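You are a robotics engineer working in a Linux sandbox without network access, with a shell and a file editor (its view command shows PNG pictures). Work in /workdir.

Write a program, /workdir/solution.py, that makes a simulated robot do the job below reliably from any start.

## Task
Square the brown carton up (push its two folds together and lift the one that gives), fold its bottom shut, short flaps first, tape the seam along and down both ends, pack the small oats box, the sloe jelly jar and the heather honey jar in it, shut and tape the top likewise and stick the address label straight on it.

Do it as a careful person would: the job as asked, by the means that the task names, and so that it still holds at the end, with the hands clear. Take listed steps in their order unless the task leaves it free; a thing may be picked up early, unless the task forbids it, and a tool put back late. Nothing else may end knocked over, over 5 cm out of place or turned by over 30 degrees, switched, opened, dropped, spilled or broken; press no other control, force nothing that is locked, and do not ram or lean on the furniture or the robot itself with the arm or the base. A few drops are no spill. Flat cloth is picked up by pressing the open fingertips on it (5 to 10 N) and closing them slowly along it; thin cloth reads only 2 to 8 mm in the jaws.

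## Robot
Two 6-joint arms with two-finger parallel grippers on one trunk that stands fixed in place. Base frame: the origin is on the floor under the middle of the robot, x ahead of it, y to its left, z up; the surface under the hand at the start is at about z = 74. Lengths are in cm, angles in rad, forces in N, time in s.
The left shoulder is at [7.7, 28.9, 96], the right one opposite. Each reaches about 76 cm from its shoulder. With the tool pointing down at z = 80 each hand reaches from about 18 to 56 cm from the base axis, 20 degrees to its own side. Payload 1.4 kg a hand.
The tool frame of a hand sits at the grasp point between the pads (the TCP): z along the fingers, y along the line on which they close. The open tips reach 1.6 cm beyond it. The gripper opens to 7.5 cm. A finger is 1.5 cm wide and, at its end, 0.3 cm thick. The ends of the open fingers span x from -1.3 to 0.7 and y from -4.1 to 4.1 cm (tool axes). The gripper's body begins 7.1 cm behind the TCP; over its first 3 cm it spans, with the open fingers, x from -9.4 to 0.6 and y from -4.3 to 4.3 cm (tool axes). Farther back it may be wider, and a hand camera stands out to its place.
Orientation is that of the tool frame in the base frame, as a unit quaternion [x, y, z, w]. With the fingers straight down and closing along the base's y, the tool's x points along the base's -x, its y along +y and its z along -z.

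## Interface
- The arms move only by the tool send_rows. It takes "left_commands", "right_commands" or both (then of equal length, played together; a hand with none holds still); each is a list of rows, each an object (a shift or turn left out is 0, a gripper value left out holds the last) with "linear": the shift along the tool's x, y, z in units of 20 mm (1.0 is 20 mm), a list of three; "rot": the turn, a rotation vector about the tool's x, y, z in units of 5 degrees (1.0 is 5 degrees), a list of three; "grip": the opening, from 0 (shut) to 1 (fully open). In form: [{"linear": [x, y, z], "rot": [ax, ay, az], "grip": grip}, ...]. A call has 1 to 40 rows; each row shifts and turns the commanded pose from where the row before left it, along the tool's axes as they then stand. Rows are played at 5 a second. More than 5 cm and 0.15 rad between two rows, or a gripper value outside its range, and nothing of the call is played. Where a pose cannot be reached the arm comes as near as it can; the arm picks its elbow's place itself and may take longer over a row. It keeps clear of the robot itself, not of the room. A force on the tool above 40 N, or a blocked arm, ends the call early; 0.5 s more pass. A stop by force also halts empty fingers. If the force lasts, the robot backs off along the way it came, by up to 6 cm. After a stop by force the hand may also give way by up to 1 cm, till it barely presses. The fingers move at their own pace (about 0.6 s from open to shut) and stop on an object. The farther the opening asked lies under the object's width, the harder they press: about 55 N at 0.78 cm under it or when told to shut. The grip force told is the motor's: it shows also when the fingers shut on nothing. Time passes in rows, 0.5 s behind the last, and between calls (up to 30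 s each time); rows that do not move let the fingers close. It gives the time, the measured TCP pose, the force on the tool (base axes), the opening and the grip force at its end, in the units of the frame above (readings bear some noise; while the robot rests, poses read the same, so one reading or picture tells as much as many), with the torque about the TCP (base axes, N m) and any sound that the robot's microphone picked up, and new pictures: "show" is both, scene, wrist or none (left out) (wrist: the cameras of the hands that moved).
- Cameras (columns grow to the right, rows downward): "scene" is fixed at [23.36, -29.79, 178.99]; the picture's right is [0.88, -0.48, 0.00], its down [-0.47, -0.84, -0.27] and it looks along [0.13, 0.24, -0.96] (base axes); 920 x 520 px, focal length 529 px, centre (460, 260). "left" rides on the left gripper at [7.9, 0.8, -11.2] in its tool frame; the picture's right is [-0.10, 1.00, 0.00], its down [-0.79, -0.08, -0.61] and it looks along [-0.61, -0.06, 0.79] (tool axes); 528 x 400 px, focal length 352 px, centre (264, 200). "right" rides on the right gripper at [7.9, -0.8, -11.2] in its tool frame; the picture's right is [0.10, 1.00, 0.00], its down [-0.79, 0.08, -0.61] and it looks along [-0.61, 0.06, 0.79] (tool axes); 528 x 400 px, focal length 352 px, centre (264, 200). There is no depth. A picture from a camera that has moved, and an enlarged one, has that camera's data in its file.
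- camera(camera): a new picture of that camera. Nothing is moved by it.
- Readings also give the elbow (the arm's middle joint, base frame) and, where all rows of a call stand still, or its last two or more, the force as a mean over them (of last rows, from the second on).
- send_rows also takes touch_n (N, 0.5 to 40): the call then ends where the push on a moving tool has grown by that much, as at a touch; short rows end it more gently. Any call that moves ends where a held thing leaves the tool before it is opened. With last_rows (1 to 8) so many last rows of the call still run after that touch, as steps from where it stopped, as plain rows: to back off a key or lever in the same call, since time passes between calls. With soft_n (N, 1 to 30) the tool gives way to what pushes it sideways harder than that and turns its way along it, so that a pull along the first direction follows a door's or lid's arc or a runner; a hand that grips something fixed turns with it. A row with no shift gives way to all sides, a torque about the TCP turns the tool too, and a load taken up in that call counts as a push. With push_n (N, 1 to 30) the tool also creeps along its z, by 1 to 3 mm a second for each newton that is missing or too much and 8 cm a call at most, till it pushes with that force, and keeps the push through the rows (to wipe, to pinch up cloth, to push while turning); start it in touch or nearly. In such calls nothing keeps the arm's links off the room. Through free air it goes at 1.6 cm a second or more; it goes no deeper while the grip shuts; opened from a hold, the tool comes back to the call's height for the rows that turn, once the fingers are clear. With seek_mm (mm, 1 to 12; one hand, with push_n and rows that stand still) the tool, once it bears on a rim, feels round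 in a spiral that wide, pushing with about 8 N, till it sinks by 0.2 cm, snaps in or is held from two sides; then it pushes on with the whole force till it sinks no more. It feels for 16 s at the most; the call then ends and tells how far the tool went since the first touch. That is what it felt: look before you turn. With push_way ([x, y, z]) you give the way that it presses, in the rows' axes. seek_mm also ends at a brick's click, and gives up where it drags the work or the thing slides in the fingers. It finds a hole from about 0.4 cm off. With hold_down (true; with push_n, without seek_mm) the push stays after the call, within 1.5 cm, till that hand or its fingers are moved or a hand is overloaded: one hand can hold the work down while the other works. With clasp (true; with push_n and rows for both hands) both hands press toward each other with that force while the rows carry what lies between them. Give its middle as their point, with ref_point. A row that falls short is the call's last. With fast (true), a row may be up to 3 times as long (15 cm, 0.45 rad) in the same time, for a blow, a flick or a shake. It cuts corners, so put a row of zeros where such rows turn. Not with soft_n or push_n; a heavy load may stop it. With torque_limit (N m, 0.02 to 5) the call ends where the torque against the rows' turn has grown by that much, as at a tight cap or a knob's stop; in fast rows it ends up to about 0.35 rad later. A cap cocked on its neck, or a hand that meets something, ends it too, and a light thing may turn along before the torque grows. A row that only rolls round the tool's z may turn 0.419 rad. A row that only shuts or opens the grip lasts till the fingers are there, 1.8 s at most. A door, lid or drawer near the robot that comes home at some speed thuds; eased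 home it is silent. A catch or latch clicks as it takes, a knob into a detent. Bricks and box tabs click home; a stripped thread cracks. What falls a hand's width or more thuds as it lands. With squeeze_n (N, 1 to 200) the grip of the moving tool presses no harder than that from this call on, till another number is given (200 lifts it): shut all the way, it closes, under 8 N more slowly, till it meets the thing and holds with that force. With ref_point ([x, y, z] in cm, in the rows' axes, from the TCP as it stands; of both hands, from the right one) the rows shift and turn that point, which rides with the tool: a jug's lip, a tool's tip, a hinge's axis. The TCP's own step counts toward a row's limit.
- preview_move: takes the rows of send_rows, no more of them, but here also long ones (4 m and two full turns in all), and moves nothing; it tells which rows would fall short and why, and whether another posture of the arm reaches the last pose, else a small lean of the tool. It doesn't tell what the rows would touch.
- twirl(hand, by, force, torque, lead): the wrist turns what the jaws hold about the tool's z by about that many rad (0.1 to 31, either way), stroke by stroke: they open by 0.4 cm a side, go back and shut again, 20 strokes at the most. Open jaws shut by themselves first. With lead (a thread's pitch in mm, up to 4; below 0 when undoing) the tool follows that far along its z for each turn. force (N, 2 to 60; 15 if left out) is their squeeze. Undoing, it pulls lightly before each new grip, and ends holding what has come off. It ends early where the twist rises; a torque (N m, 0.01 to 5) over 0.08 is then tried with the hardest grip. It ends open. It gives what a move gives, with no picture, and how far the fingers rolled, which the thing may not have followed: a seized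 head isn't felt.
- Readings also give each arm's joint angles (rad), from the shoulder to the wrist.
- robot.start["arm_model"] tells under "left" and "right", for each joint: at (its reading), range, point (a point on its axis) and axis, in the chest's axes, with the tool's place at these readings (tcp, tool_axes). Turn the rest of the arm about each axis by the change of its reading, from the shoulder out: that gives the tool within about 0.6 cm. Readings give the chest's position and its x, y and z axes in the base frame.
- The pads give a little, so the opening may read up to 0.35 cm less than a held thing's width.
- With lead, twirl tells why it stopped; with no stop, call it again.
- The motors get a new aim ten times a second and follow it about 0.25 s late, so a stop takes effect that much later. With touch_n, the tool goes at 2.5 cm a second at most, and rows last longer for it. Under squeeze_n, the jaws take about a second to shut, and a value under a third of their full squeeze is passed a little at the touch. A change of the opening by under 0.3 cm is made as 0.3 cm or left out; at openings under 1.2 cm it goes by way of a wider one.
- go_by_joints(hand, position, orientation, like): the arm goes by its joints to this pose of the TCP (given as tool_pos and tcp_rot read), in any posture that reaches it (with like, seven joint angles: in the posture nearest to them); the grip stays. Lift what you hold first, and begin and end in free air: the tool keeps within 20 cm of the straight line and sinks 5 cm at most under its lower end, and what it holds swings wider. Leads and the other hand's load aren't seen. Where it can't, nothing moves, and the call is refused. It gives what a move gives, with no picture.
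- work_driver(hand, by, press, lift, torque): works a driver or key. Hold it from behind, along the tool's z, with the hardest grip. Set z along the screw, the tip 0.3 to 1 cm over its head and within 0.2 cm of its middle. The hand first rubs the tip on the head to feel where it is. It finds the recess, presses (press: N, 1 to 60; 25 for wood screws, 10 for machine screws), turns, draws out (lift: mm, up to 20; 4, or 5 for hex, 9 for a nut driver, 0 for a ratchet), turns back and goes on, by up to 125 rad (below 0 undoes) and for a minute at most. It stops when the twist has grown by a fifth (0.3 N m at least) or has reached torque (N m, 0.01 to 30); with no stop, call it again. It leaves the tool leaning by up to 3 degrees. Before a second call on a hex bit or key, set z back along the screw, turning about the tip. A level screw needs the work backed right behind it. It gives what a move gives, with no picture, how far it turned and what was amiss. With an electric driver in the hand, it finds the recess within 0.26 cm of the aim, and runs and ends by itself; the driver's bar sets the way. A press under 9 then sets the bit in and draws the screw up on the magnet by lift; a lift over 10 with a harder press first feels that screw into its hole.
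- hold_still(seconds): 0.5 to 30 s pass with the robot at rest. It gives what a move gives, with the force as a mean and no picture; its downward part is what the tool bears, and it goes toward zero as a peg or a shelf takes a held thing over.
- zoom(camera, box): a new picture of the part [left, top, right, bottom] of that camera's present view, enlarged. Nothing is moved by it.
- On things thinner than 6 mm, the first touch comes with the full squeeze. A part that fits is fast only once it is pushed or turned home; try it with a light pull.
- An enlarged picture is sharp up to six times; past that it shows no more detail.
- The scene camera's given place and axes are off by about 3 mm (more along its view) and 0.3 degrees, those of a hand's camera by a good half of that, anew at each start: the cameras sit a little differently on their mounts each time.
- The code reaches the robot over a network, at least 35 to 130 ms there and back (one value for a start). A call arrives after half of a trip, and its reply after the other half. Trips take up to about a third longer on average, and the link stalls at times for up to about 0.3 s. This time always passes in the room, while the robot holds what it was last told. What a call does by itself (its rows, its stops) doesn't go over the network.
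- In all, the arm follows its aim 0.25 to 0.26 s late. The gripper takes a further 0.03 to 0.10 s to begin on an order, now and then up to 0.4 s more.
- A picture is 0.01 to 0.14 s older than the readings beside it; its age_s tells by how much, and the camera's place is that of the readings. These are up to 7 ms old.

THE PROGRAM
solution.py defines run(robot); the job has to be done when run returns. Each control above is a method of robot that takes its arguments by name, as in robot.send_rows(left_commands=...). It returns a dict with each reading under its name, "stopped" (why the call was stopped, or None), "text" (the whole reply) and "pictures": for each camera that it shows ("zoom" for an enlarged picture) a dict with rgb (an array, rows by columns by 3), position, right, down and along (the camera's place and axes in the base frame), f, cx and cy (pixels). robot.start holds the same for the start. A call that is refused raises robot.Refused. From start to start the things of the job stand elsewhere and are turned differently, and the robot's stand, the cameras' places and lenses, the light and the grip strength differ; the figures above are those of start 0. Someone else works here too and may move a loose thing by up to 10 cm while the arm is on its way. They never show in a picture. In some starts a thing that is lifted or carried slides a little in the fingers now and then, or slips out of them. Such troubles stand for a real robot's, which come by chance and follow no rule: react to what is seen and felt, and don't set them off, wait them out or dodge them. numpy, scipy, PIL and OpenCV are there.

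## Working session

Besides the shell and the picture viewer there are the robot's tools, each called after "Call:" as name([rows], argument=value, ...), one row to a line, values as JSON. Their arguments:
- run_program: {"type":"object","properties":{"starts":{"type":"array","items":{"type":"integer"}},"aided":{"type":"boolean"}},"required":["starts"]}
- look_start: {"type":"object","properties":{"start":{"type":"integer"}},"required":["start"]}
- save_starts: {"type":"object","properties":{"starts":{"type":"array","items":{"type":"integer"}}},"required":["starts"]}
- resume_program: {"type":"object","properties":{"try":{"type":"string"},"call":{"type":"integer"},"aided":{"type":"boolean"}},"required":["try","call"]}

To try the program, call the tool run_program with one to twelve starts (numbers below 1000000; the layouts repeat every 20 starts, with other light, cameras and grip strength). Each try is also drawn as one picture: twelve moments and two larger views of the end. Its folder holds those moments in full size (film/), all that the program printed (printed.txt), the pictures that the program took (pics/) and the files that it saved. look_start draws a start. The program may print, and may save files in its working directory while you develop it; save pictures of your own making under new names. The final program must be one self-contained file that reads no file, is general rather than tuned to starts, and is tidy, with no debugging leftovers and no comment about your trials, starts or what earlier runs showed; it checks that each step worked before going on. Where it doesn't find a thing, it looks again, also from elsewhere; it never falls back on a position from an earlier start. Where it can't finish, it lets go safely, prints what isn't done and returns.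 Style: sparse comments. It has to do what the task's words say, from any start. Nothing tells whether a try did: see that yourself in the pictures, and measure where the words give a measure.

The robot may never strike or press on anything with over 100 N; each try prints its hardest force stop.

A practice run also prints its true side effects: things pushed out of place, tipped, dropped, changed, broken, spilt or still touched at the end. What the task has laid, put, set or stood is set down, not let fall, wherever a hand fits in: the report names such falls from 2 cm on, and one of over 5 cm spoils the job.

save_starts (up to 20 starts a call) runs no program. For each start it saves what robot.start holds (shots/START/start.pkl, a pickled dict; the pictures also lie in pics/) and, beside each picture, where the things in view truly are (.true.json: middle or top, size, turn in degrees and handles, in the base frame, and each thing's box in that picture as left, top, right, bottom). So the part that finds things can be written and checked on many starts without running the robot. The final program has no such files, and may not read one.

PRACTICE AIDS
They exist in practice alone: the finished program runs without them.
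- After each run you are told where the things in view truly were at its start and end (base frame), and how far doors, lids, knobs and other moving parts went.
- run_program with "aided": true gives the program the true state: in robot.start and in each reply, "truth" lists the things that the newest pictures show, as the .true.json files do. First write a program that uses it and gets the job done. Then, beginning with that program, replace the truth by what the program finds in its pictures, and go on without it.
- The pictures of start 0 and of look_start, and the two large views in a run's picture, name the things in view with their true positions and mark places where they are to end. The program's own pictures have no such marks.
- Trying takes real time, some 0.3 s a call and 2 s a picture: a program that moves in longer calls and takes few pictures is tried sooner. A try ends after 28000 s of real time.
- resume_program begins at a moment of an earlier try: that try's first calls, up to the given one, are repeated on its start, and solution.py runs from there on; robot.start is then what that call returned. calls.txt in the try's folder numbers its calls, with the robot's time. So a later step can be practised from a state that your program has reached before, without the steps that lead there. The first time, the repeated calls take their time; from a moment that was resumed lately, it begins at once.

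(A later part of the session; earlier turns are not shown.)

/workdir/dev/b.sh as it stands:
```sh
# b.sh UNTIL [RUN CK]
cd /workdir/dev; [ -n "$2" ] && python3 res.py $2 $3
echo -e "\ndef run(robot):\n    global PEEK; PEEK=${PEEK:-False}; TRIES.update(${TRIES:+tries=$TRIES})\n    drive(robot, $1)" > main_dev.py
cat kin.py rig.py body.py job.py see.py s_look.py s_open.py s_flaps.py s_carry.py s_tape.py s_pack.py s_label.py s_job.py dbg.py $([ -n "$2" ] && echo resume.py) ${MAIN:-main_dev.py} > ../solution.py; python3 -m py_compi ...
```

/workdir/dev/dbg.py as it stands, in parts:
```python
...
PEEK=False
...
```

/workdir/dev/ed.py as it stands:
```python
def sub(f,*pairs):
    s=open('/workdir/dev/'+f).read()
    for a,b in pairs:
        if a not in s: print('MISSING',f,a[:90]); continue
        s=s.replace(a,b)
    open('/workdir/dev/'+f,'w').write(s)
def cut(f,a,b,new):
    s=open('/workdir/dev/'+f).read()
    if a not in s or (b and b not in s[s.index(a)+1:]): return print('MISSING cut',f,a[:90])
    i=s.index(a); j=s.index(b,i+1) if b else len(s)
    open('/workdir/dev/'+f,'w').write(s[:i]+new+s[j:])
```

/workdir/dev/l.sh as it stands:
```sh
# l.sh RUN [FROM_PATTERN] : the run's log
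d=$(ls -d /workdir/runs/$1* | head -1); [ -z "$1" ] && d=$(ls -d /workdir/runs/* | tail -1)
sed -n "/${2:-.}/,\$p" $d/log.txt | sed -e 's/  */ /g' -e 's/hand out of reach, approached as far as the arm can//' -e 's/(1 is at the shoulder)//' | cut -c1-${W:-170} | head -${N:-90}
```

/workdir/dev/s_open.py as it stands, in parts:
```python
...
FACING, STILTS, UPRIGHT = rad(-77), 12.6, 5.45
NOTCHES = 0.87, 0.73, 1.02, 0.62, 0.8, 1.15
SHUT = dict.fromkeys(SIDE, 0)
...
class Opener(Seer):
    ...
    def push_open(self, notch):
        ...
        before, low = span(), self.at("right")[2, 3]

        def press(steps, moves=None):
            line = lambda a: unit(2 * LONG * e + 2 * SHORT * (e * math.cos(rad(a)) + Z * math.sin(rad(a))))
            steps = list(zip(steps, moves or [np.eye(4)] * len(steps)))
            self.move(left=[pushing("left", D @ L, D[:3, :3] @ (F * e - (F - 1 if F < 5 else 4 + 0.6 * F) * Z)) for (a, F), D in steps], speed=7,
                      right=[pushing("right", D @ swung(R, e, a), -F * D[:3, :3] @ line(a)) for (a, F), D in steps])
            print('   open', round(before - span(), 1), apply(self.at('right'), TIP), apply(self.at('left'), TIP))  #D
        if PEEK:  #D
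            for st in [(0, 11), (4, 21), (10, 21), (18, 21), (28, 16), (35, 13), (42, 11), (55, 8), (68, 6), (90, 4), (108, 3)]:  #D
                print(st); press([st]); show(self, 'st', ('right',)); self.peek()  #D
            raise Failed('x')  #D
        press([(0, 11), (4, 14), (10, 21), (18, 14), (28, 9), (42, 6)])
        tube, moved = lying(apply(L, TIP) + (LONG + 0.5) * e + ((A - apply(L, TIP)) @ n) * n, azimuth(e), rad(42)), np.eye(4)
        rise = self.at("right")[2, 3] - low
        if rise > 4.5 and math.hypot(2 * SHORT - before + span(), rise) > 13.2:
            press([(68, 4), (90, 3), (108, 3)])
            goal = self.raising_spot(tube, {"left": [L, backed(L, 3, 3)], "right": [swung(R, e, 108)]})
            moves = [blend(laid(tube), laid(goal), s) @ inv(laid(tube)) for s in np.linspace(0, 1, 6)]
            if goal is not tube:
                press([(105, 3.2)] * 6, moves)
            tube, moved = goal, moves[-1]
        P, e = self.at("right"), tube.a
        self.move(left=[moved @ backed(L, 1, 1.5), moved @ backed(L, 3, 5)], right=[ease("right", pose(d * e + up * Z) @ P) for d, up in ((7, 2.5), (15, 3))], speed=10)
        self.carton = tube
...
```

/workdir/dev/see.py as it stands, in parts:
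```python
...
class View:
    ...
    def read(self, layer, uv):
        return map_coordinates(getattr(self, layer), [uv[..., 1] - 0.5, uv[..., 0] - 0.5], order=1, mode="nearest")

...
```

Call:
resume_program(try="132_start64", call=85, aided=true)

```text
start 64: the program ran to its end; ended at 155 s after 66 calls; force stops 0; side effects: parcel right is still touched; parcel back is still touched; parcel right bottom is still touched; parcel left is still touched; parcel left top is still touched; picture: runs/134_start64/film.png
truly, at the start (base frame, cm): brown carton middle [38.0, -22.9, 74.2], turned -79.0 degrees; small oats box middle [22.5, 12.3, 75.8], turned -65.0 degrees; brown carton inside top [33.6, -23.7, 81.8], turned -79.0 degrees; sloe jelly jar middle [34.3, 1.7, 77.1], turned 156.0 degrees; heather honey jar middle [20.8, -5.6, 77.1], turned -68.0 degrees; address label middle [48.3, 9.3, 81.5], turned -104.0 degrees; brown carton front bottom flap middle [29.3, -24.5, 74.2], turned to 0.0 degrees (shut 90.0, open 0.0); brown carton left bottom flap middle [29.0, -21.0, 74.8], turned to 0.0 degrees (shut 90.0, open 0.0); brown carton left wall middle [37.3, -19.4, 74.8], turned to 2.0 degrees (shut 90.0, open 0.0); brown carton back bottom flap middle [32.1, -39.3, 75.1], turned to 0.0 degrees (shut 90.0, open 0.0); brown carton back wall middle [40.8, -37.6, 75.1], turned to 178.0 degrees (shut 90.0, open 0.0); brown carton right bottom flap middle [33.1, -42.6, 74.4], turned to -0.0 degrees (shut 90.0, open 0.0); brown carton right wall middle [41.5, -41.1, 74.4], turned to 2.0 degrees (shut 90.0, open 0.0); brown carton left top flap middle [45.7, -17.8, 74.8], turned to 0.0 degrees (shut 90.0, open 0.0); brown carton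 front top flap middle [46.7, -21.2, 74.2], turned to 0.0 degrees (shut 90.0, open 0.0); brown carton back top flap middle [49.5, -35.9, 75.1], turned to 0.0 degrees (shut 90.0, open 0.0)
truly, at the end (base frame, cm): brown carton middle [29.5, -23.4, 75.3], turned -99.0 degrees; address label middle [48.3, 9.3, 81.5], turned -104.0 degrees; brown carton left wall middle [31.8, -9.1, 83.2], turned to 122.6 degrees (shut 90.0, open 0.0); brown carton right wall middle [28.2, -31.0, 81.1], turned to 122.6 degrees (shut 90.0, open 0.0); brown carton left top flap middle [40.2, -10.6, 83.2], turned to 2.1 degrees (shut 90.0, open 0.0); brown carton back wall middle [30.6, -16.7, 89.0], turned to 57.4 degrees (shut 90.0, open 0.0); brown carton right bottom flap middle [19.8, -29.5, 81.1], turned to 1.5 degrees (shut 90.0, open 0.0); brown carton right top flap middle [36.6, -32.4, 81.1], turned to -0.0 degrees (shut 90.0, open 0.0); brown carton back bottom flap middle [21.8, -15.2, 89.0], turned to 0.5 degrees (shut 90.0, open 0.0); brown carton back top flap middle [39.3, -18.1, 89.0], turned to 0.4 degrees (shut 90.0, open 0.0); brown carton front top flap middle [38.2, -24.8, 75.3], turned to 0.0 degrees (shut 90.0, open 0.0); brown carton front bottom flap middle [20.7, -21.9, 75.3], turned to 1.2 degrees (shut 90.0, open 0.0); label feeder middle [50.8, 8.7, 77.7], turned -104.0 degrees; carton leaflet middle [67.5, -23.6, 87.3], turned -76.0 degrees; red tape gun middle [41.0, -61.4, 76.9], turned 31.0 degrees
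truly, parts that move: brown carton front bottom flap turns from 90 (shut) to 0 (open) degrees: 0 at the start, 0 to 7.5 on the way, 1.2 at the end; brown carton left bottom flap turns from 90 (shut) to 0 (open) degrees: 0 at the start, -5.8 to 0 on the way, -1.1 at the end; brown carton left wall turns from 90 (shut) to 0 (open) degrees: 2 at the start, 2 to 122.6 on the way, 122.6 at the end; brown carton back bottom flap turns from 90 (shut) to 0 (open) degrees: 0 at the start, 0 to 11.2 on the way, 0.5 at the end; brown carton back wall turns from 90 (shut) to 0 (open) degrees: 178 at the start, 57.4 to 178 on the way, 57.4 at the end; brown carton right bottom flap turns from 90 (shut) to 0 (open) degrees: -0 at the start, -9.3 to 1.5 on the way, 1.5 at the end; brown carton right wall turns from 90 (shut) to 0 (open) degrees: 2 at the start, 2 to 122.6 on the way, 122.6 at the end; brown carton left top flap turns from 90 (shut) to 0 (open) degrees: 0 at the start, 0 to 2.1 on the way, 2.1 at the end
FAILED 2 open the carton x
```

```bash
cd /workdir/dev; N=60 W=170 ./l.sh 134 "table" | grep -v "^ open" | cut -c1-120
```

```text
 [136.5] table | l [33.9 -8.4 75.4] e[ 0.4 -0.6 1.5] r1.9 F[-1 1 5] w0.00 | r [ 26.5 -52.2 75.8] e[ 0.3 -0.2 1.1] r0.8 F
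 touch 41.3 [ 27.05 -50.27 74.28] [33.77 -9.42 73.94]
 touch 38.5 [ 26.04 -47.26 74.6 ] [33.79 -9.37 73.97]
(0, 11)
 [140.3] st | r [ 25.7 -46. 76.3] e[ 0.6 -3.9 -1.1] r8.8 F[ -2 -13 4] w1.38
 peek#14 o[ 28.5 -28. 74.6] yaw-99 u[-0.99 0.16] th2.2 0 0 0 -0 l[-19.1 -0.8 -2.3] r[17.4 0.3 -0.3]
(4, 21)
 [141.9] st | r [ 25.8 -46. 76.4] e[ 0.8 -5.7 -3. ] r14.8 F[ -3 -12 -2] w1.41
 peek#17 o[ 28.5 -28. 74.7] yaw-99 u[-0.99 0.16] th2.1 0 0 0 -0 l[-18.8 -0.7 -2.3] r[17.3 0.4 -0.3]
(10, 21)
 [143.3] st | r [ 25.7 -45.9 77.6] e[ 0.6 -5.9 -3.4] r16.1 F[ -3 -12 -1] w1.42
 peek#20 o[ 28.5 -27.9 75.2] yaw-99 u[-0.99 0.16] th2.1 0 0 0 -0 l[-18.8 -0.7 -2.3] r[17.3 0.5 -0.3]
(18, 21)
 [144.6] st | r [ 25.7 -45.7 79.5] e[ 0.2 -6.2 -3.5] r17.3 F[ -3 -13 -1] w1.42
 peek#23 o[ 28.4 -27.8 76.2] yaw-99 u[-0.99 0.16] th2.1 0 0 0 -0 l[-18.8 -0.6 -2.3] r[17.3 0.6 -0.3]
(28, 16)
 [146.1] st | r [ 25.7 -45.4 81.2] e[-0.2 -6.1 -3.5] r17.0 F[ -4 -12 -1] w1.42
 peek#26 o[ 28.4 -27.7 77. ] yaw-99 u[-0.99 0.16] th2.1 0 2 0 -1 l[-19. -0.6 -2.3] r[17.2 0.6 -0.3]
(35, 13)
 [147.2] st | r [ 25.8 -45.5 81.5] e[-0.4 -5.6 -3.7] r14.9 F[ -2 -11 -4] w1.41
 peek#29 o[ 28.4 -27.7 77.2] yaw-99 u[-0.99 0.16] th2.2 0 4 0 -4 l[-19.1 -0.6 -2.3] r[17.3 0.6 -0.3]
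(42, 11)
 [148.4] st | r [ 26.1 -45.4 82. ] e[-0.4 -5.6 -3.8] r14.4 F[ -3 -13 -5] w1.42
 peek#32 o[ 28.5 -27.7 77.3] yaw-99 u[-0.99 0.16] th3.6 0 7 0 -6 l[-19.1 -0.8 -2.3] r[17.3 1.1 -0.5]
(55, 8)
 [149.8] st | r [ 27. -44.9 83.2] e[ 0. -6.1 -3.7] r15.8 F[ -2 -14 -4] w1.43
 peek#35 o[ 29. -27.5 78.1] yaw-97 u[-0.99 0.11] th7.3 5 9 -4 -8 l[-19. -1.9 -2.3] r[17.1 1.6 -0.5]
(68, 6)
 [151.1] st | r [ 28.3 -44. 84.3] e[ 1. -7.1 -3.6] r18.1 F[ -3 -18 -1] w1.46
 peek#38 o[ 29.7 -27.1 78.8] yaw-94 u[-0.99 0.06] th17.2 7 11 -6 -9 l[-18.7 -3.6 -2.4] r[16.6 2.6 -0.6]
(90, 4)
 [152.9] st | r [ 29.4 -36.8 89.5] e[ 1.4 -4.1 0.9] r11.2 F[ -1 -14 19] w1.31
 peek#41 o[ 30.5 -22.2 82.3] yaw-94 u[-1. 0.07] th77.9 1 0 -1 1 l[-13. -9.1 -2.5] r[13.4 6.7 -0.3]
(108, 3)
 [154.5] st | r [ 28.6 -27.8 89.3] e[0.1 1.1 1.5] r5.2 F[ 3 -2 6] w1.27
 peek#44 o[ 30. -20. 82.1] yaw-99 u[-0.99 0.16] th122.6 1 0 -1 2 l[-10.5 -9.1 -2.6] r[6.1 6.6 0. ]
FAILED x
```

```bash
cd /workdir/dev; cat > p1.py <<'EOF'
exec(open('ed.py').read())
cut('s_open.py',"        if PEEK:  #D\n            for st in","        rise = ","        press([(0, 11), (4, 16), (10, 21), (18, 21), (28, 16), (42, 11)])\n")
sub('s_open.py',("press([(68, 4), (90, 3), (108, 3)])","press([(55, 8), (68, 5.5), (90, 4), (108, 3)])"),("NOTCHES = 0.87, 0.73, 1.02, 0.62, 0.8, 1.15","NOTCHES = 0.84, 0.72, 1.0, 0.62, 0.87, 1.15"))
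EOF
python3 p1.py; cat s_tape.py s_label.py s_main.py; TRIES=4 ./b.sh 20
```

```text
# ---------------------------------------------------------------- taping

def gun_at(p, way, slope):
    """The gun with its roller at p; its handle leans by `slope` the way that it goes."""
    u, v = -Z * math.cos(rad(slope)) - way * math.sin(rad(slope)), Z * math.sin(rad(slope)) - way * math.cos(rad(slope))
    return tip(p, np.column_stack([u, v, np.cross(u, v)]), ROLLER)


class Taper(Carrier):
    cradle = None

    def wielding(self, gun, force=0 * Z):
        hold = self.held["right"][1]
        roller = apply(inv(hold), ROLLER)
        return self.bearing("right", ease("right", gun @ hold, roller), (force, roller))

    def take_gun(self):
        """Where the wrist can't turn as far as the handle lies, the jaws turn the gun the rest of the way."""
        about = lambda k: pose(GRIP[:3, 3], turn(Z, rad(k)) @ GRIP[:3, :3])
        self.take("right", "gun", [(abs(k) / 12, about(k)) for k in range(0, 29, 4)], GRIP)
        found = self.taken @ inv(GRIP)
        if self.cradle is None or gap(found, self.cradle)[0] > 2.5:
            self.cradle = found

    def put_gun(self):
        self.put("right", (*self.cradle[:2, 3], azimuth(self.cradle[:3, 0])))

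    def roll(self, *steps):
        """Takes the roller through (along, up, slope, force along, force up) steps."""
        c = self.carton
        self.go("right", [self.wielding(gun_at(c.o + a * c.a + u * c.u + self.aside * c.b, -c.a, slope), fa * c.a + fu * c.u) for a, u, slope, fa, fu in steps], speed=4)
        roller = apply(inv(c.T) @ self.at("right") @ inv(self.held["right"][1]), ROLLER)
        self.aside = np.clip(self.aside - 0.6 * roller[1], -1.5, 1.5)
        self.report_gun(roller)  #D
        return roller

    def stroke(self):
        """Tapes up the right end and along the seam, while the left hand holds the carton till the tape does.
        Pressed against the end, the roller runs over the corner by itself; the left hand leans against it, or the carton would tip."""
        c, top, end = self.carton, HINGE["front"] + BOARD + WHEEL, LONG + BOARD + WHEEL
        low, self.aside = top - WHEEL - 5.8, 0.0
        self.travel(right=ease("right", gun_at(c.o + (end + 6) * c.a + low * c.u, -c.a, -8) @ self.held["right"][1]))
        self.check_hold("right")
        self.carton = self.glance(loose=1.0, bend=0.02) or c
        self.roll((end + 2, low, -8, 0, 0))
        self.go("left", pushing("left", self.pressing, 3.5 * c.a - HOLD * Z), speed=6)
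        wall = self.roll((end, low, -8, -5, 0), (end, top - 2.4, -8, -5, 0.5))[0]
        for up in np.arange(top - 1.6, top + 3, 0.7):
            along, _, height = self.roll((end, up, -6, -4.2, 0.5))
            if along < wall - 1.0 and height > top - 1.5:
                break
        top = np.clip(height, top - 1.2, top + 0.4)
        self.roll((min(along, 10), top, -3, -1, -5), (4, top, 5, -1, -6))
        self.lift_off("left")
        self.park("left")
        self.roll((-8, top, 5, -0.3, -6))
        self.roll((-8, top + 4, 3, 0, 0), (-8, top + 12, 0, 0, 0))

    def taped(self):
        """Whether tape lies down the right end and along the top."""
        c, top = self.carton, HINGE["front"] + BOARD
        views, found = self.views_of(c.o + 5 * c.a, 36), []
        for normal, places in ((c.a, [(LONG + BOARD, top - d) for d in (1, 2, 3)]), (c.u, [(a, top) for a in range(-5, 10, 2)])):
            for a, u in places:
                points = c.o + a * c.a + u * c.u + np.outer((-1.2, 1.2, -5, 5), c.b)
                steps = []
                for view in views:
                    uv, facing = project(view.pic, points), unit(view.eye - points[0]) @ normal
                    if facing > 0.18 and view.clear(uv, (points - view.eye) @ view.pic["along"]).all():
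                        warm, gloss = (view.read(layer, uv) @ (0.5, 0.5, -0.5, -0.5) for layer in ("warm", "light"))
                        steps.append(abs(warm) + max(0, gloss))
                found.append(max(steps, default=np.nan))
        print('   tape', np.round(found, 1))  #D
        return np.sum(np.less(found[:3], 0.13)) < 2 and np.sum(np.less(found[3:], 0.13)) < 2


# ---------------------------------------------------------------- turning the carton

def spinning_hands(carton, spot, by, blocks):
    """Two fingertips that turn the carton from opposite walls as they take it to the spot."""
    states = [carton.but(pose(carton.o + s * (vec(*spot[:2], carton.o[2]) - carton.o), turn(Z, s * by) @ carton.T[:3, :3])) for s in np.linspace(0, 1, 7)]
    plans = []
    for walls in itertools.permutations(HINGE, 2):
        if ACROSS[walls[0]] != walls[1]:
            continue
        rooms, ways = [], {}
        for hand, name in zip(SIDE, walls):
            variants = []
            for roll, tilt, lean in itertools.product((1, -1), (0.2, 0.45, 0.7), (0, 0.45, -0.45)):
                way = []
                for c in states:
                    middle, _, inward, half = c.wall(name)
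                    along = np.cross(inward, Z)
                    p = middle + math.copysign(half - 2, by) * along + 2.8 * Z - BOARD * inward
                    way.append((touching(p, axes(tilt * inward + lean * along - Z, x=roll * along), inward), inward))
                cramped = max(0, 1.2 - margin(hand, way[0][0], worked=carton.blocks()))
                variants.append((tilt + abs(lean) + cramped, [T for T, _ in way[::2]], way))
            room, (cost, _, ways[hand]) = pick(hand, variants, blocks)
            rooms.append(room - cost)
        rooms += [between(balls("left", A), balls("right", B)) - 1.5 for (A, _), (B, _) in zip(*ways.values())]
        plans.append((min(rooms), ways, states[-1]))
    return max(plans, key=lambda plan: plan[0])


def tumbled(carton, spot, s):
    """The carton part of the way through a quarter turn that takes its top away from the robot and its middle to the spot."""
    local = apply(inv(carton.T), carton.cloud()[:, :3])
    middle = (local.min(0) + local.max(0)) / 2
    yaw = turn(Z, s * wrap(FACING - azimuth(carton.a)))
    at = (1 - s) * apply(carton.T, middle) + s * vec(*spot, 0)
    c = carton.but(tip(at, yaw @ turn(carton.a, -s * math.pi / 2) @ carton.T[:3, :3], middle))
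    return c.but(pose((TABLE + BOARD / 2 - c.cloud()[:, 2].min()) * Z) @ c.T)


def clasping_hands(carton, spot, blocks):
    """Fingertips on the end walls, which hold only with their broad edge. They turn with the carton as far as they can."""
    parts = np.linspace(0, 1, 7)
    states, pivot = [tumbled(carton, spot, s) for s in parts], (0, -1.5, -1.2) if carton.u[2] > 0.5 else (0, 0, 2.4)
    plans = []
    for sweep in (90, 75, 60):
        rooms, ways = [], {}
        for hand in SIDE:
            variants = []
            for slope, first, roll in itertools.product((47, 41, 55), range(10, 86, 10), (1, -1)):
                way = []
                for c, s in zip(states, parts):
                    inward, down = SIDE[hand] * c.a, turn(c.a, rad(first - min(sweep, 90 * s))) @ -Z
                    R = axes(math.cos(rad(slope)) * inward + math.sin(rad(slope)) * down, x=roll * np.cross(inward, down))
                    way.append(touching(apply(c.T, pivot) - (LONG + BOARD) * inward, R, inward))
                cramped = max(0, 1.6 - min(margin(hand, way[k], worked=states[k].blocks()) for k in (0, 6)))
                variants.append((abs(slope - 49) / 20 + abs(first - sweep / 2) / 150 + cramped, way, way))
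            room, (cost, _, ways[hand]) = pick(hand, variants, blocks, 2.5)
            rooms.append(room - cost)
        plans.append((min(rooms) + sweep / 25, ways, states))
        print('   clasp', sweep, np.round(rooms, 1))  #D
        if min(rooms) > 1.4:
            break
    return max(plans, key=lambda plan: plan[0])[1:]


class Turner(Taper):
    def tumble(self, spot):
        ways, states = clasping_hands(self.carton, spot, self.around())
        off = lambda h, k, up=0: ease(h, pose(up * Z - 2.5 * SIDE[h] * states[k].a) @ ways[h][k])
        hold = lambda h, k, up, lift: pushing(h, ease(h, backed(ways[h][k], 0, up)), 9 * SIDE[h] * states[k].a + lift * Z)
        self.approach(**{h: off(h, 0, 2) for h in SIDE}, grips=SHUT)
        self.move(**{h: [off(h, 0), ways[h][0], hold(h, 0, 0, 0)] for h in SIDE}, speed=7)
        if PEEK: self.peek()  #D
        self.maybe = [states[-1], self.carton]
        self.move(**{h: [hold(h, k, 1.6, 0.7) for k in range(6)] for h in SIDE}, speed=8, spin=0.4)
        if PEEK: self.peek()  #D
        self.move(**{h: hold(h, 6, -0.6, -1) for h in SIDE}, speed=5)
        if PEEK: self.peek()  #D
        self.move(**{h: [backed(ways[h][6], 0, -0.3), off(h, 6), off(h, 6, 3)] for h in SIDE}, speed=7)
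        self.carton = states[-1]
        self.park()

    def spin(self, spot, by):
        """Turns the carton by this angle, or by the part of it that the hands have room for."""
        plans = []
        for part in (1, 0.75, 0.55, 0.35):
            plans.append(spinning_hands(self.carton, spot, part * by, self.around()))
            if plans[-1][0] > 0.3:
                break
        room, ways, after = max(plans, key=lambda plan: plan[0])
        print('   spin', round(deg(by)), part, round(room, 1))  #D
        self.approach(**{h: ease(h, pose(4 * Z - 2 * way[0][1]) @ way[0][0]) for h, way in ways.items()}, grips=SHUT)
        self.move(**{h: [pose(-2 * way[0][1]) @ way[0][0]] + [pushing(h, T, 0.8 * inward) for T, inward in way] for h, way in ways.items()}, speed=8)
        self.move(**{h: [ease(h, pose(up * Z - 2.5 * way[-1][1]) @ way[-1][0]) for up in (0, 5)] for h, way in ways.items()}, speed=10)
        self.look(after, loose=3.0, bend=0.02)


# ---------------------------------------------------------------- the label

LABEL, NIP, DROOP, PATCH = vec(11.4, 7.6, 0.02), 1.5, rad(40), -2.6


def nipping(p, way):
    return tip(p, axes(way * math.cos(rad(30)) - Z * math.sin(rad(30)), x=np.cross(way, Z)))


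class Labeller(Packer):
    def take_label(self):
        def grasp(x):
            way = heading(x[2])
            return nipping(apply(on_table(x), (NIP - LABEL[0] / 2, 0, 7.5)), way), way
        for _ in range(4):
            before = self.places["label"]
            T, way = grasp(before)
            near = pose(Z - 4 * way) @ T
            self.travel(left=ease("left", backed(near, 0, 3)), grips={"left": 5.0})
            self.go("left", near, speed=8)
            self.settle("left", near, tries=1)
            self.find("label", "left")
            if np.abs((self.places["label"] - before) * (1, 1, 10)).max() < 2:
                break
            self.rise(5, ["left"])
        T, way = grasp(self.places["label"])
        self.go("left", pose(-2.5 * way) @ T, grip=3.0, speed=5)
        self.go("left", T, speed=4)
        self.settle("left", T, tries=1, within=0.4)
        self.jaws("left", 0, squeeze_n=20)
        show(self, 'nipped', ('left',))  #D
        T = self.at("left")
        self.go("left", [ease("left", pose(up * Z - back * way) @ T) for back, up in ((1, 1.5), (3, 3), (6, 5), (10, 8))], speed=4)

    def label_in_hand(self, way):
        """How far the label reaches beyond the fingertips, how far it lies aside and how it is turned; None if it isn't there."""
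        p = apply(self.at("left"), TIP)
        shape = lambda x: [(pose(p + x[3] * Z, turn(Z, azimuth(way)) @ turn(Y, x[4]) @ turn(Z, x[2])) @ pose((x[0] - LABEL[0] / 2, x[1], 0)), LABEL)]
        x, doubt, share = fit(self.views_of(p + 4 * way, 36, []), shape, (LABEL[0] - NIP, 0, 0, 0, DROOP), (0.7, 1, 0.15, 0.3, 0.2), "white", (2, 1.2, 0.7, 0.4))
        print('   label in hand', x, round(share, 2), doubt)  #D
        return x[:3] if share > 0.25 else None

    def lay_label(self):
        """The far end goes down first; a right fingertip holds it while the left hand draws off."""
        c, top = self.carton, HINGE["front"] + BOARD
        at = lambda a, up, b=0.0: c.o + a * c.a + (b + PATCH) * c.b + (top + up) * Z
        reach, aside, skew = LABEL[0] - NIP, 0.0, 0.0

        def arc(angle):
            way = turn(Z, -skew) @ c.a
            return ease("left", nipping(at(LABEL[0] / 2 - reach * math.cos(rad(angle)), reach * math.sin(rad(angle)) + 0.4, -aside), way))
        self.travel(left=ease("left", backed(arc(45), 0, 4)))
        self.settle("left", ease("left", backed(arc(45), 0, 4)), tries=1)
        seen = self.label_in_hand(level(self.at("left")[:3, 2])[0])
        if seen is None:
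            raise Amiss("the label is not in the fingers")
        reach, aside, skew = seen
        c = self.look(hands=["right"], loose=1.0, bend=0.01)
        for angle in (52, 42, 32, 20, 10, 0):
            self.go("left", arc(angle) @ inv(self.at("left")) @ self.aim["left"], speed=4)
        R = leaning(c, "right", 25)
        dab = lambda a, b, up, force=0: pushing("right", touching(at(a, up, b), R, -Z), -force * Z)
        self.travel(right=dab(3.5, 0, 4), grips={"right": 0})
        self.go("right", [dab(3.5, 0, 0.5), dab(3.5, 0, 0, 6), dab(3.5, 0, 1.5), dab(0.5, 0, 1.5), dab(0.5, 0, 0, 6)], speed=5)
        self.go("left", backed(self.aim["left"], 0, 0.5), grip=1.3, rest=3)
        self.go("left", [pose(up * Z - back * c.a) @ self.aim["left"] for back, up in ((4, 0), (9, 4))], speed=4)
        self.park("left")
        way = [dab(0.5, 0, 1.5)]
        for a, b in ((-2, 0), (-4.6, -2.4), (-4.6, 2.4), (0, 2.4), (0, -2.4), (4.6, -2.4), (4.6, 2.4)):
            way += [dab(a, b, 1.8), dab(a, b, 0, 6), dab(a, b, 1.8)]
        self.go("right", way + [dab(4.6, 2.4, 5)], speed=7)
        self.park("right")

    def label_on_top(self):
        """The label's place on the carton's top and its turn from the seam, or None."""
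        c = self.look(bend=0.01)
        shape = lambda x: [(c.T @ pose((x[0], x[1], HINGE["front"] + BOARD), turn(Z, x[2])), LABEL)]
        x, _, share = fit(self.views, shape, (0, PATCH, 0), (3, 3, 0.3), "white")
        print('   label on top', x, round(share, 2))  #D
        return x if share > 0.35 else None


def run(robot):
    job = Job(robot)
    steps = job.steps()
    for k, (what, *step) in enumerate(steps):
        try:
            job.attempt(*step)
        except (Failed, robot.Refused) as error:
            print(f"Could not {what}: {error}.")
            print("Not done:", "; ".join(step[0] for step in steps[k:]))
            return job.recover()
    print("Done.")
built
```

Call:
run_program(starts=[80,81,82,84,86,87,89,90,91,92,94,96], aided=true)

```text
start 80: the program ran to its end; ended at 90 s after 57 calls; force stops 0; side effects: parcel right is still touched; parcel back is still touched; parcel left is still touched; parcel left top is still touched; picture: runs/135_start80/film.png
truly, at the start (base frame, cm): brown carton middle [39.6, -16.6, 74.2], turned -102.0 degrees; small oats box middle [27.4, 16.5, 75.8], turned 49.0 degrees; brown carton inside top [35.2, -15.6, 81.8], turned -102.0 degrees; sloe jelly jar middle [29.7, 4.3, 77.1], turned 36.0 degrees; heather honey jar middle [37.1, 23.5, 77.1], turned -93.0 degrees; address label middle [51.0, 15.4, 81.5], turned -59.0 degrees; brown carton left bottom flap middle [32.0, -11.3, 74.8], turned to 0.0 degrees (shut 90.0, open 0.0); brown carton front bottom flap middle [30.9, -14.6, 74.2], turned to 0.0 degrees (shut 90.0, open 0.0); brown carton left wall middle [40.3, -13.1, 74.8], turned to 2.0 degrees (shut 90.0, open 0.0); brown carton back bottom flap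 middle [27.7, -29.3, 75.1], turned to 0.0 degrees (shut 90.0, open 0.0); brown carton left top flap middle [48.6, -15.0, 74.8], turned to 0.0 degrees (shut 90.0, open 0.0); brown carton front top flap middle [48.2, -18.5, 74.2], turned to 0.0 degrees (shut 90.0, open 0.0); brown carton back wall middle [36.3, -31.2, 75.1], turned to 178.0 degrees (shut 90.0, open 0.0); brown carton back top flap middle [45.0, -33.1, 75.1], turned to 0.0 degrees (shut 90.0, open 0.0); label feeder middle [53.2, 16.7, 77.7], turned -59.0 degrees
truly, at the end (base frame, cm): brown carton middle [38.9, -18.3, 75.0], turned -106.0 degrees; small oats box middle [27.4, 16.5, 75.8], turned 49.0 degrees; brown carton inside top [34.4, -17.6, 82.6], turned -106.0 degrees; sloe jelly jar middle [38.2, 12.6, 77.1], turned -19.0 degrees; heather honey jar middle [37.1, 23.5, 77.1], turned -93.0 degrees; address label middle [51.0, 15.4, 81.5], turned -59.0 degrees; brown carton left wall middle [43.0, -4.0, 82.4], turned to 124.0 degrees (shut 90.0, open 0.0); brown carton right wall middle [36.8, -25.4, 81.0], turned to 124.0 degrees (shut 90.0, open 0.0); brown carton left bottom flap middle [34.8, -1.7, 82.4], turned to 0.0 degrees (shut 90.0, open 0.0); brown carton right top flap middle [44.9, -27.8, 81.0], turned to -0.0 degrees (shut 90.0, open 0.0); brown carton right bottom flap middle [28.6, -23.0, 80.9], turned to 0.0 degrees (shut 90.0, open 0.0); brown carton left top flap middle [51.1, -6.5, 82.6], turned to 1.7 degrees (shut 90.0, open 0.0); brown carton back wall middle [40.9, -11.1, 88.4], turned to 56.0 degrees (shut 90.0, open 0.0); brown carton back top flap middle [49.4, -13.6, 88.5], turned to 0.0 degrees (shut 90.0, open 0.0); brown carton back bottom flap middle [32.3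, -8.7, 88.3], turned to 0.0 degrees (shut 90.0, open 0.0); brown carton front top flap middle [47.4, -20.8, 75.1], turned to 0.0 degrees (shut 90.0, open 0.0)
truly, parts that move: brown carton left bottom flap turns from 90 (shut) to 0 (open) degrees: 0 at the start, 0 to 0 on the way, 0 at the end; brown carton front bottom flap turns from 90 (shut) to 0 (open) degrees: 0 at the start, 0 to 0.3 on the way, 0.3 at the end; brown carton left wall turns from 90 (shut) to 0 (open) degrees: 2 at the start, 2 to 124 on the way, 124 at the end; brown carton back bottom flap turns from 90 (shut) to 0 (open) degrees: 0 at the start, 0 to 0 on the way, 0 at the end; brown carton left top flap turns from 90 (shut) to 0 (open) degrees: 0 at the start, 0 to 1.7 on the way, 1.7 at the end; brown carton front top flap turns from 90 (shut) to 0 (open) degrees: 0 at the start, 0 to 0 on the way, 0 at the end; brown carton back wall turns from 90 (shut) to 0 (open) degrees: 178 at the start, 56 to 178 on the way, 56 at the end; brown carton back top flap turns from 90 (shut) to 0 (open) degrees: 0 at the start, 0 to 0 on the way, 0 at the end
CRASH 2 Traceback (most recent call last):
  File "solution.py", line 2360, in drive
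    job.attempt(*steps[k][1:], **TRIES)
    ~~~~~~~~~~~^^^^^^^^^^^^^^^^^^^^^^^^
  File "solution.py", line 2041, in attempt
    if step(*given):
       ~~~~^^^^^^^^
  File "solution.py", line 2085, in open_up
    self.push_open(NOTCHES[self.round % len(NOTCHES)])
    ~~~~~~~~~~~~~~^^^^^^^^^^^^^^^^^^^^^^^^^^^^^^^^^^^^
  File "solution.py", line 1220, in push_open
    goal = self.raising_spot(tube, {"left": [L, backed(L, 3, 3)], "right": [swung(R, e, 108)]})
                             ^^^^
UnboundLocalError: cannot access local variable 'tube' where it is not associated with a value

start 81: the program ran to its end; ended at 124 s after 83 calls; force stops 0; side effects: parcel right is still touched; parcel back is still touched; parcel left is still touched; parcel left bottom is still touched; picture: runs/135_start81/film.png
truly, at the start (base frame, cm): brown carton middle [40.1, -21.4, 74.2], turned -64.0 degrees; small oats box middle [34.3, -2.8, 75.8], turned 89.0 degrees; brown carton inside top [36.1, -23.3, 81.8], turned -64.0 degrees; sloe jelly jar middle [27.0, 19.0, 77.1], turned 145.0 degrees; heather honey jar middle [26.5, 9.5, 77.1], turned -51.0 degrees; address label middle [44.1, 1.3, 81.5], turned -84.0 degrees; brown carton left bottom flap middle [30.9, -21.9, 74.8], turned to 0.0 degrees (shut 90.0, open 0.0); brown carton front bottom flap middle [32.1, -25.3, 74.2], turned to 0.0 degrees (shut 90.0, open 0.0); brown carton left wall middle [38.5, -18.2, 74.8], turned to 2.0 degrees (shut 90.0, open 0.0); label feeder middle [46.7, 1.6, 77.7], turned -84.0 degrees; brown carton back bottom flap middle [38.6, -38.8, 75.1], turned to 0.0 degrees (shut 90.0, open 0.0); brown carton back wall middle [46.6, -34.9, 75.1], turned to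 178.0 degrees (shut 90.0, open 0.0); brown carton left top flap middle [46.2, -14.6, 74.8], turned to 0.0 degrees (shut 90.0, open 0.0); brown carton front top flap middle [48.1, -17.6, 74.2], turned to 0.0 degrees (shut 90.0, open 0.0); brown carton back top flap middle [54.6, -31.1, 75.1], turned to 0.0 degrees (shut 90.0, open 0.0); carton leaflet middle [71.9, -32.1, 87.3], turned -77.0 degrees
truly, at the end (base frame, cm): brown carton middle [34.4, -18.1, 74.3], turned -81.0 degrees; small oats box middle [36.7, 15.0, 75.8], turned -162.0 degrees; brown carton inside top [30.0, -18.9, 82.0], turned -81.0 degrees; sloe jelly jar middle [27.0, 19.0, 77.1], turned 145.0 degrees; heather honey jar middle [26.5, 9.5, 77.1], turned -51.0 degrees; address label middle [44.1, 1.4, 81.5], turned -84.0 degrees; brown carton left wall middle [32.7, -7.3, 82.1], turned to 88.8 degrees (shut 90.0, open 0.0); brown carton right wall middle [36.2, -29.4, 81.9], turned to 88.8 degrees (shut 90.0, open 0.0); brown carton left top flap middle [41.1, -6.0, 82.1], turned to 0.3 degrees (shut 90.0, open 0.0); brown carton right bottom flap middle [27.9, -30.8, 81.8], turned to -0.0 degrees (shut 90.0, open 0.0); brown carton left bottom flap middle [24.4, -9.2, 82.1], turned to 8.4 degrees (shut 90.0, open 0.0); brown carton back wall middle [34.5, -18.6, 89.7], turned to 91.2 degrees (shut 90.0, open 0.0); brown carton right top flap middle [44.6, -28.0, 81.8], turned to -0.0 degrees (shut 90.0, open 0.0); brown carton back bottom flap middle [25.7, -20.0, 89.7], turned to 0.0 degrees (shut 90.0, open 0.0); brown carton front top flap middle [43.2, -16.7, 74.3], turned to 0.1 degrees (shut 90.0, open 0.0); brown carton front bottom flap middle [25.6, -19.5, 74.3], turned to 0.4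 degrees (shut 90.0, open 0.0)
truly, parts that move: brown carton left bottom flap turns from 90 (shut) to 0 (open) degrees: 0 at the start, 0 to 8.4 on the way, 8.4 at the end; brown carton front bottom flap turns from 90 (shut) to 0 (open) degrees: 0 at the start, 0 to 0.4 on the way, 0.4 at the end; brown carton left wall turns from 90 (shut) to 0 (open) degrees: 2 at the start, 2 to 88.8 on the way, 88.8 at the end; brown carton back bottom flap turns from 90 (shut) to 0 (open) degrees: 0 at the start, 0 to 0 on the way, 0 at the end; brown carton back wall turns from 90 (shut) to 0 (open) degrees: 178 at the start, 91.2 to 178 on the way, 91.2 at the end; brown carton left top flap turns from 90 (shut) to 0 (open) degrees: 0 at the start, 0 to 0.3 on the way, 0.3 at the end; brown carton front top flap turns from 90 (shut) to 0 (open) degrees: 0 at the start, 0 to 0.1 on the way, 0.1 at the end; brown carton back top flap turns from 90 (shut) to 0 (open) degrees: 0 at the start, 0 to 0 on the way, 0 at the end
CRASH 2 Traceback (most recent call last):
  File "solution.py", line 2360, in drive
    job.attempt(*steps[k][1:], **TRIES)
    ~~~~~~~~~~~^^^^^^^^^^^^^^^^^^^^^^^^
  File "solution.py", line 2041, in attempt
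    if step(*given):
       ~~~~^^^^^^^^
  File "solution.py", line 2085, in open_up
    self.push_open(NOTCHES[self.round % len(NOTCHES)])
    ~~~~~~~~~~~~~~^^^^^^^^^^^^^^^^^^^^^^^^^^^^^^^^^^^^
  File "solution.py", line 1220, in push_open
    goal = self.raising_spot(tube, {"left": [L, backed(L, 3, 3)], "right": [swung(R, e, 108)]})
                             ^^^^
UnboundLocalError: cannot access local variable 'tube' where it is not associated with a value

start 82: the program ran to its end; ended at 146 s after 114 calls; force stops 0; side effects: none; picture: runs/135_start82/film.png
truly, at the start (base frame, cm): brown carton middle [34.8, -13.6, 74.2], turned -87.0 degrees; small oats box middle [28.6, 32.1, 75.8], turned -26.0 degrees; brown carton inside top [30.4, -13.8, 81.8], turned -87.0 degrees; sloe jelly jar middle [22.2, 13.4, 77.1], turned 87.0 degrees; heather honey jar middle [35.9, 7.0, 77.1], turned -150.0 degrees; address label middle [44.8, 21.3, 81.5], turned -109.0 degrees; brown carton left wall middle [34.7, -10.0, 74.8], turned to 2.0 degrees (shut 90.0, open 0.0); brown carton left bottom flap middle [26.2, -10.5, 74.8], turned to 0.0 degrees (shut 90.0, open 0.0); brown carton front bottom flap middle [26.0, -14.0, 74.2], turned to 0.0 degrees (shut 90.0, open 0.0); brown carton left top flap middle [43.1, -9.6, 74.8], turned to 0.0 degrees (shut 90.0, open 0.0); brown carton front top flap middle [43.7, -13.1, 74.2], turned to 0.0 degrees (shut 90.0, open 0.0); label feeder middle [47.2, 20.5, 77.7], turned -109.0 degrees; brown carton back wall middle [35.6, -28.5, 75.1], turned to 178.0 degrees (shut 90.0, open 0.0); brown carton back bottom flap middle [26.7, -29.0, 75.1], turned to 0.0 degrees (shut 90.0, open 0.0); brown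 carton back top flap middle [44.5, -28.1, 75.1], turned to 0.0 degrees (shut 90.0, open 0.0); brown carton right wall middle [35.8, -32.0, 74.4], turned to 2.0 degrees (shut 90.0, open 0.0)
truly, at the end (base frame, cm): brown carton middle [27.7, -17.5, 74.3], turned -97.0 degrees; small oats box middle [33.3, 25.3, 75.8], turned -2.0 degrees; brown carton inside top [23.2, -17.0, 82.0], turned -97.0 degrees; sloe jelly jar middle [28.1, 15.2, 77.1], turned 47.0 degrees; heather honey jar middle [40.9, 10.2, 77.1], turned -138.0 degrees; address label middle [44.7, 21.7, 81.5], turned -111.0 degrees; brown carton left wall middle [28.1, -14.0, 75.0], turned to 2.0 degrees (shut 90.0, open 0.0); brown carton back wall middle [25.8, -32.4, 75.0], turned to 178.0 degrees (shut 90.0, open 0.0); brown carton left top flap middle [36.5, -15.1, 75.0], turned to 0.0 degrees (shut 90.0, open 0.0); brown carton right wall middle [25.3, -35.9, 74.3], turned to 2.0 degrees (shut 90.0, open 0.0); brown carton left bottom flap middle [19.7, -12.9, 75.0], turned to 0.3 degrees (shut 90.0, open 0.0); brown carton right top flap middle [33.7, -36.9, 74.4], turned to 0.1 degrees (shut 90.0, open 0.0); brown carton back top flap middle [34.6, -33.5, 75.0], turned to 0.2 degrees (shut 90.0, open 0.0); brown carton right bottom flap middle [16.9, -34.8, 74.3], turned to -0.0 degrees (shut 90.0, open 0.0); brown carton back bottom flap middle [17.0, -31.2, 75.0], turned to 0.4 degrees (shut 90.0, open 0.0); brown carton front top flap middle [36.5, -18.6, 74.3], turned to 0.3 degrees (shut 90.0, open 0.0)
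truly, parts that move: brown carton left wall turns from 90 (shut) to 0 (open) degrees: 2 at the start, 2 to 2 on the way, 2 at the end; brown carton left bottom flap turns from 90 (shut) to 0 (open) degrees: 0 at the start, 0 to 0.3 on the way, 0.3 at the end; brown carton front bottom flap turns from 90 (shut) to 0 (open) degrees: 0 at the start, 0 to 0.1 on the way, 0.1 at the end; brown carton left top flap turns from 90 (shut) to 0 (open) degrees: 0 at the start, 0 to 0 on the way, 0 at the end; brown carton front top flap turns from 90 (shut) to 0 (open) degrees: 0 at the start, 0 to 0.3 on the way, 0.3 at the end; brown carton back wall turns from 90 (shut) to 0 (open) degrees: 178 at the start, 178 to 178 on the way, 178 at the end; brown carton back bottom flap turns from 90 (shut) to 0 (open) degrees: 0 at the start, 0 to 0.4 on the way, 0.4 at the end; brown carton back top flap turns from 90 (shut) to 0 (open) degrees: 0 at the start, 0 to 0.5 on the way, 0.2 at the end
CRASH 2 Traceback (most recent call last):
  File "solution.py", line 2360, in drive
    job.attempt(*steps[k][1:], **TRIES)
    ~~~~~~~~~~~^^^^^^^^^^^^^^^^^^^^^^^^
  File "solution.py", line 2041, in attempt
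    if step(*given):
       ~~~~^^^^^^^^
  File "solution.py", line 2085, in open_up
    self.push_open(NOTCHES[self.round % len(NOTCHES)])
    ~~~~~~~~~~~~~~^^^^^^^^^^^^^^^^^^^^^^^^^^^^^^^^^^^^
  File "solution.py", line 1225, in push_open
    P, e = self.at("right"), tube.a
                             ^^^^
UnboundLocalError: cannot access local variable 'tube' where it is not associated with a value

start 84: the program ran to its end; ended at 108 s after 103 calls; force stops 4, the hardest at 50 N; side effects: none; picture: runs/135_start84/film.png
truly, at the start (base frame, cm): brown carton middle [38.0, -22.9, 74.2], turned -79.0 degrees; small oats box middle [22.5, 12.3, 75.8], turned -65.0 degrees; brown carton inside top [33.6, -23.7, 81.8], turned -79.0 degrees; sloe jelly jar middle [34.3, 1.7, 77.1], turned 156.0 degrees; heather honey jar middle [20.8, -5.6, 77.1], turned -68.0 degrees; address label middle [48.3, 9.3, 81.5], turned -104.0 degrees; brown carton left bottom flap middle [29.0, -21.0, 74.8], turned to 0.0 degrees (shut 90.0, open 0.0); brown carton front bottom flap middle [29.3, -24.5, 74.2], turned to 0.0 degrees (shut 90.0, open 0.0); brown carton left wall middle [37.3, -19.4, 74.8], turned to 2.0 degrees (shut 90.0, open 0.0); brown carton back bottom flap middle [32.1, -39.3, 75.1], turned to 0.0 degrees (shut 90.0, open 0.0); brown carton left top flap middle [45.7, -17.8, 74.8], turned to 0.0 degrees (shut 90.0, open 0.0); brown carton back wall middle [40.8, -37.6, 75.1], turned to 178.0 degrees (shut 90.0, open 0.0); brown carton front top flap middle [46.7, -21.2, 74.2], turned to 0.0 degrees (shut 90.0, open 0.0); brown carton back top flap middle [49.5, -35.9, 75.1], turned to 0.0 degrees (shut 90.0, open 0.0); label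 feeder middle [50.8, 8.7, 77.7], turned -104.0 degrees; carton leaflet middle [67.5, -23.6, 87.3], turned -76.0 degrees
truly, at the end (base frame, cm): brown carton middle [38.0, -22.9, 74.2], turned -79.0 degrees; small oats box middle [22.5, 12.3, 75.8], turned -65.0 degrees; brown carton inside top [33.6, -23.7, 81.8], turned -79.0 degrees; sloe jelly jar middle [34.3, 1.7, 77.1], turned 155.0 degrees; heather honey jar middle [20.8, -5.6, 77.1], turned -68.0 degrees; address label middle [48.3, 9.3, 81.5], turned -104.0 degrees; brown carton back bottom flap middle [32.1, -39.3, 75.1], turned to 0.0 degrees (shut 90.0, open 0.0); brown carton right bottom flap middle [33.1, -42.6, 74.4], turned to -0.0 degrees (shut 90.0, open 0.0); brown carton back wall middle [40.8, -37.6, 75.1], turned to 178.0 degrees (shut 90.0, open 0.0); brown carton left bottom flap middle [29.0, -21.0, 74.8], turned to 0.0 degrees (shut 90.0, open 0.0); brown carton left wall middle [37.3, -19.4, 74.8], turned to 2.0 degrees (shut 90.0, open 0.0); brown carton front bottom flap middle [29.3, -24.5, 74.2], turned to 0.0 degrees (shut 90.0, open 0.0); red tape gun middle [41.0, -61.4, 76.9], turned 31.0 degrees; brown carton left top flap middle [45.7, -17.8, 74.8], turned to 0.0 degrees (shut 90.0, open 0.0); label feeder middle [50.8, 8.7, 77.7], turned -104.0 degrees; brown carton back top flap middle [49.5, -35.9, 75.1], turned to 0.0 degrees (shut 90.0, open 0.0)
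truly, parts that move: brown carton left bottom flap turns from 90 (shut) to 0 (open) degrees: 0 at the start, 0 to 0 on the way, 0 at the end; brown carton front bottom flap turns from 90 (shut) to 0 (open) degrees: 0 at the start, 0 to 0 on the way, 0 at the end; brown carton left wall turns from 90 (shut) to 0 (open) degrees: 2 at the start, 2 to 2 on the way, 2 at the end; brown carton back bottom flap turns from 90 (shut) to 0 (open) degrees: 0 at the start, 0 to 0 on the way, 0 at the end; brown carton left top flap turns from 90 (shut) to 0 (open) degrees: 0 at the start, 0 to 0 on the way, 0 at the end; brown carton back wall turns from 90 (shut) to 0 (open) degrees: 178 at the start, 178 to 178 on the way, 178 at the end; brown carton front top flap turns from 90 (shut) to 0 (open) degrees: 0 at the start, 0 to 0 on the way, 0 at the end; brown carton back top flap turns from 90 (shut) to 0 (open) degrees: 0 at the start, 0 to 0 on the way, 0 at the end
FAILED 1 make room stopped in row 1 (left hand): the force on the tool passed its limit at 50 N (the readings are from after the stop); the commanded pose is now the measured one

start 86: the program ran to its end; ended at 83 s after 55 calls; force stops 0; side effects: parcel is still touched; picture: runs/135_start86/film.png
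truly, at the start (base frame, cm): brown carton middle [29.2, -5.2, 74.2], turned -91.0 degrees; small oats box middle [39.5, 27.8, 75.8], turned 75.0 degrees; brown carton inside top [24.8, -5.1, 81.8], turned -91.0 degrees; sloe jelly jar middle [32.4, 11.4, 77.1], turned 141.0 degrees; heather honey jar middle [23.5, 15.5, 77.1], turned -40.0 degrees; address label middle [55.0, 18.5, 81.5], turned -126.0 degrees; brown carton left wall middle [29.3, -1.7, 74.8], turned to 2.0 degrees (shut 90.0, open 0.0); brown carton left bottom flap middle [20.8, -1.6, 74.8], turned to 0.0 degrees (shut 90.0, open 0.0); brown carton front bottom flap middle [20.4, -5.1, 74.2], turned to 0.0 degrees (shut 90.0, open 0.0); brown carton left top flap middle [37.8, -1.7, 74.8], turned to 0.0 degrees (shut 90.0, open 0.0); brown carton front top flap middle [38.1, -5.3, 74.2], turned to 0.0 degrees (shut 90.0, open 0.0); brown carton back wall middle [29.1, -20.2, 75.1], turned to 178.0 degrees (shut 90.0, open 0.0); brown carton back bottom flap middle [20.2, -20.1, 75.1], turned to 0.0 degrees (shut 90.0, open 0.0); brown carton back top flap middle [38.0, -20.2, 75.1], turned to 0.0 degrees (shut 90.0, open 0.0); label feeder middle [57.1, 17.0, 77.7], turned -126.0 degrees
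truly, at the end (base frame, cm): brown carton middle [29.0, -4.5, 74.2], turned -94.0 degrees; small oats box middle [39.5, 27.8, 75.8], turned 75.0 degrees; brown carton inside top [24.5, -4.2, 81.9], turned -94.0 degrees; sloe jelly jar middle [28.5, 24.9, 77.1], turned 151.0 degrees; heather honey jar middle [23.5, 15.5, 77.1], turned -40.0 degrees; address label middle [55.0, 18.5, 81.5], turned -126.0 degrees; brown carton left wall middle [29.2, -1.0, 74.9], turned to 2.4 degrees (shut 90.0, open 0.0); brown carton left top flap middle [37.7, -1.6, 74.9], turned to -0.0 degrees (shut 90.0, open 0.0); brown carton right wall middle [27.6, -23.0, 74.5], turned to 2.4 degrees (shut 90.0, open 0.0); brown carton back wall middle [27.9, -19.4, 75.2], turned to 177.6 degrees (shut 90.0, open 0.0); brown carton right top flap middle [36.1, -23.6, 74.5], turned to 0.1 degrees (shut 90.0, open 0.0); brown carton back top flap middle [36.7, -20.1, 75.2], turned to 0.0 degrees (shut 90.0, open 0.0); brown carton front top flap middle [37.8, -5.1, 74.2], turned to 0.2 degrees (shut 90.0, open 0.0); brown carton left bottom flap middle [20.8, -0.4, 74.9], turned to -0.4 degrees (shut 90.0, open 0.0); brown carton back bottom flap middle [19.0, -18.8, 75.2], turned to 0.2 degrees (shut 90.0, open 0.0); brown carton front bottom flap middle [20.1, -3.8, 74.2], turned to 0.8 degrees (shut 90.0, open 0.0)
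truly, parts that move: brown carton left wall turns from 90 (shut) to 0 (open) degrees: 2 at the start, 2 to 2.4 on the way, 2.4 at the end; brown carton left bottom flap turns from 90 (shut) to 0 (open) degrees: 0 at the start, -0.4 to 0 on the way, -0.4 at the end; brown carton front bottom flap turns from 90 (shut) to 0 (open) degrees: 0 at the start, 0 to 0.8 on the way, 0.8 at the end; brown carton left top flap turns from 90 (shut) to 0 (open) degrees: 0 at the start, 0 to 0 on the way, -0 at the end; brown carton front top flap turns from 90 (shut) to 0 (open) degrees: 0 at the start, 0 to 0.2 on the way, 0.2 at the end; brown carton back wall turns from 90 (shut) to 0 (open) degrees: 178 at the start, 177.6 to 178 on the way, 177.6 at the end; brown carton back bottom flap turns from 90 (shut) to 0 (open) degrees: 0 at the start, 0 to 0.2 on the way, 0.2 at the end; brown carton back top flap turns from 90 (shut) to 0 (open) degrees: 0 at the start, 0 to 0 on the way, 0 at the end
CRASH 2 Traceback (most recent call last):
  File "solution.py", line 2360, in drive
    job.attempt(*steps[k][1:], **TRIES)
    ~~~~~~~~~~~^^^^^^^^^^^^^^^^^^^^^^^^
  File "solution.py", line 2041, in attempt
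    if step(*given):
       ~~~~^^^^^^^^
  File "solution.py", line 2085, in open_up
    self.push_open(NOTCHES[self.round % len(NOTCHES)])
    ~~~~~~~~~~~~~~^^^^^^^^^^^^^^^^^^^^^^^^^^^^^^^^^^^^
  File "solution.py", line 1225, in push_open
    P, e = self.at("right"), tube.a
                             ^^^^
UnboundLocalError: cannot access local variable 'tube' where it is not associated with a value

start 87: the program ran to its end; ended at 103 s after 76 calls; force stops 0; side effects: parcel is still touched; picture: runs/135_start87/film.png
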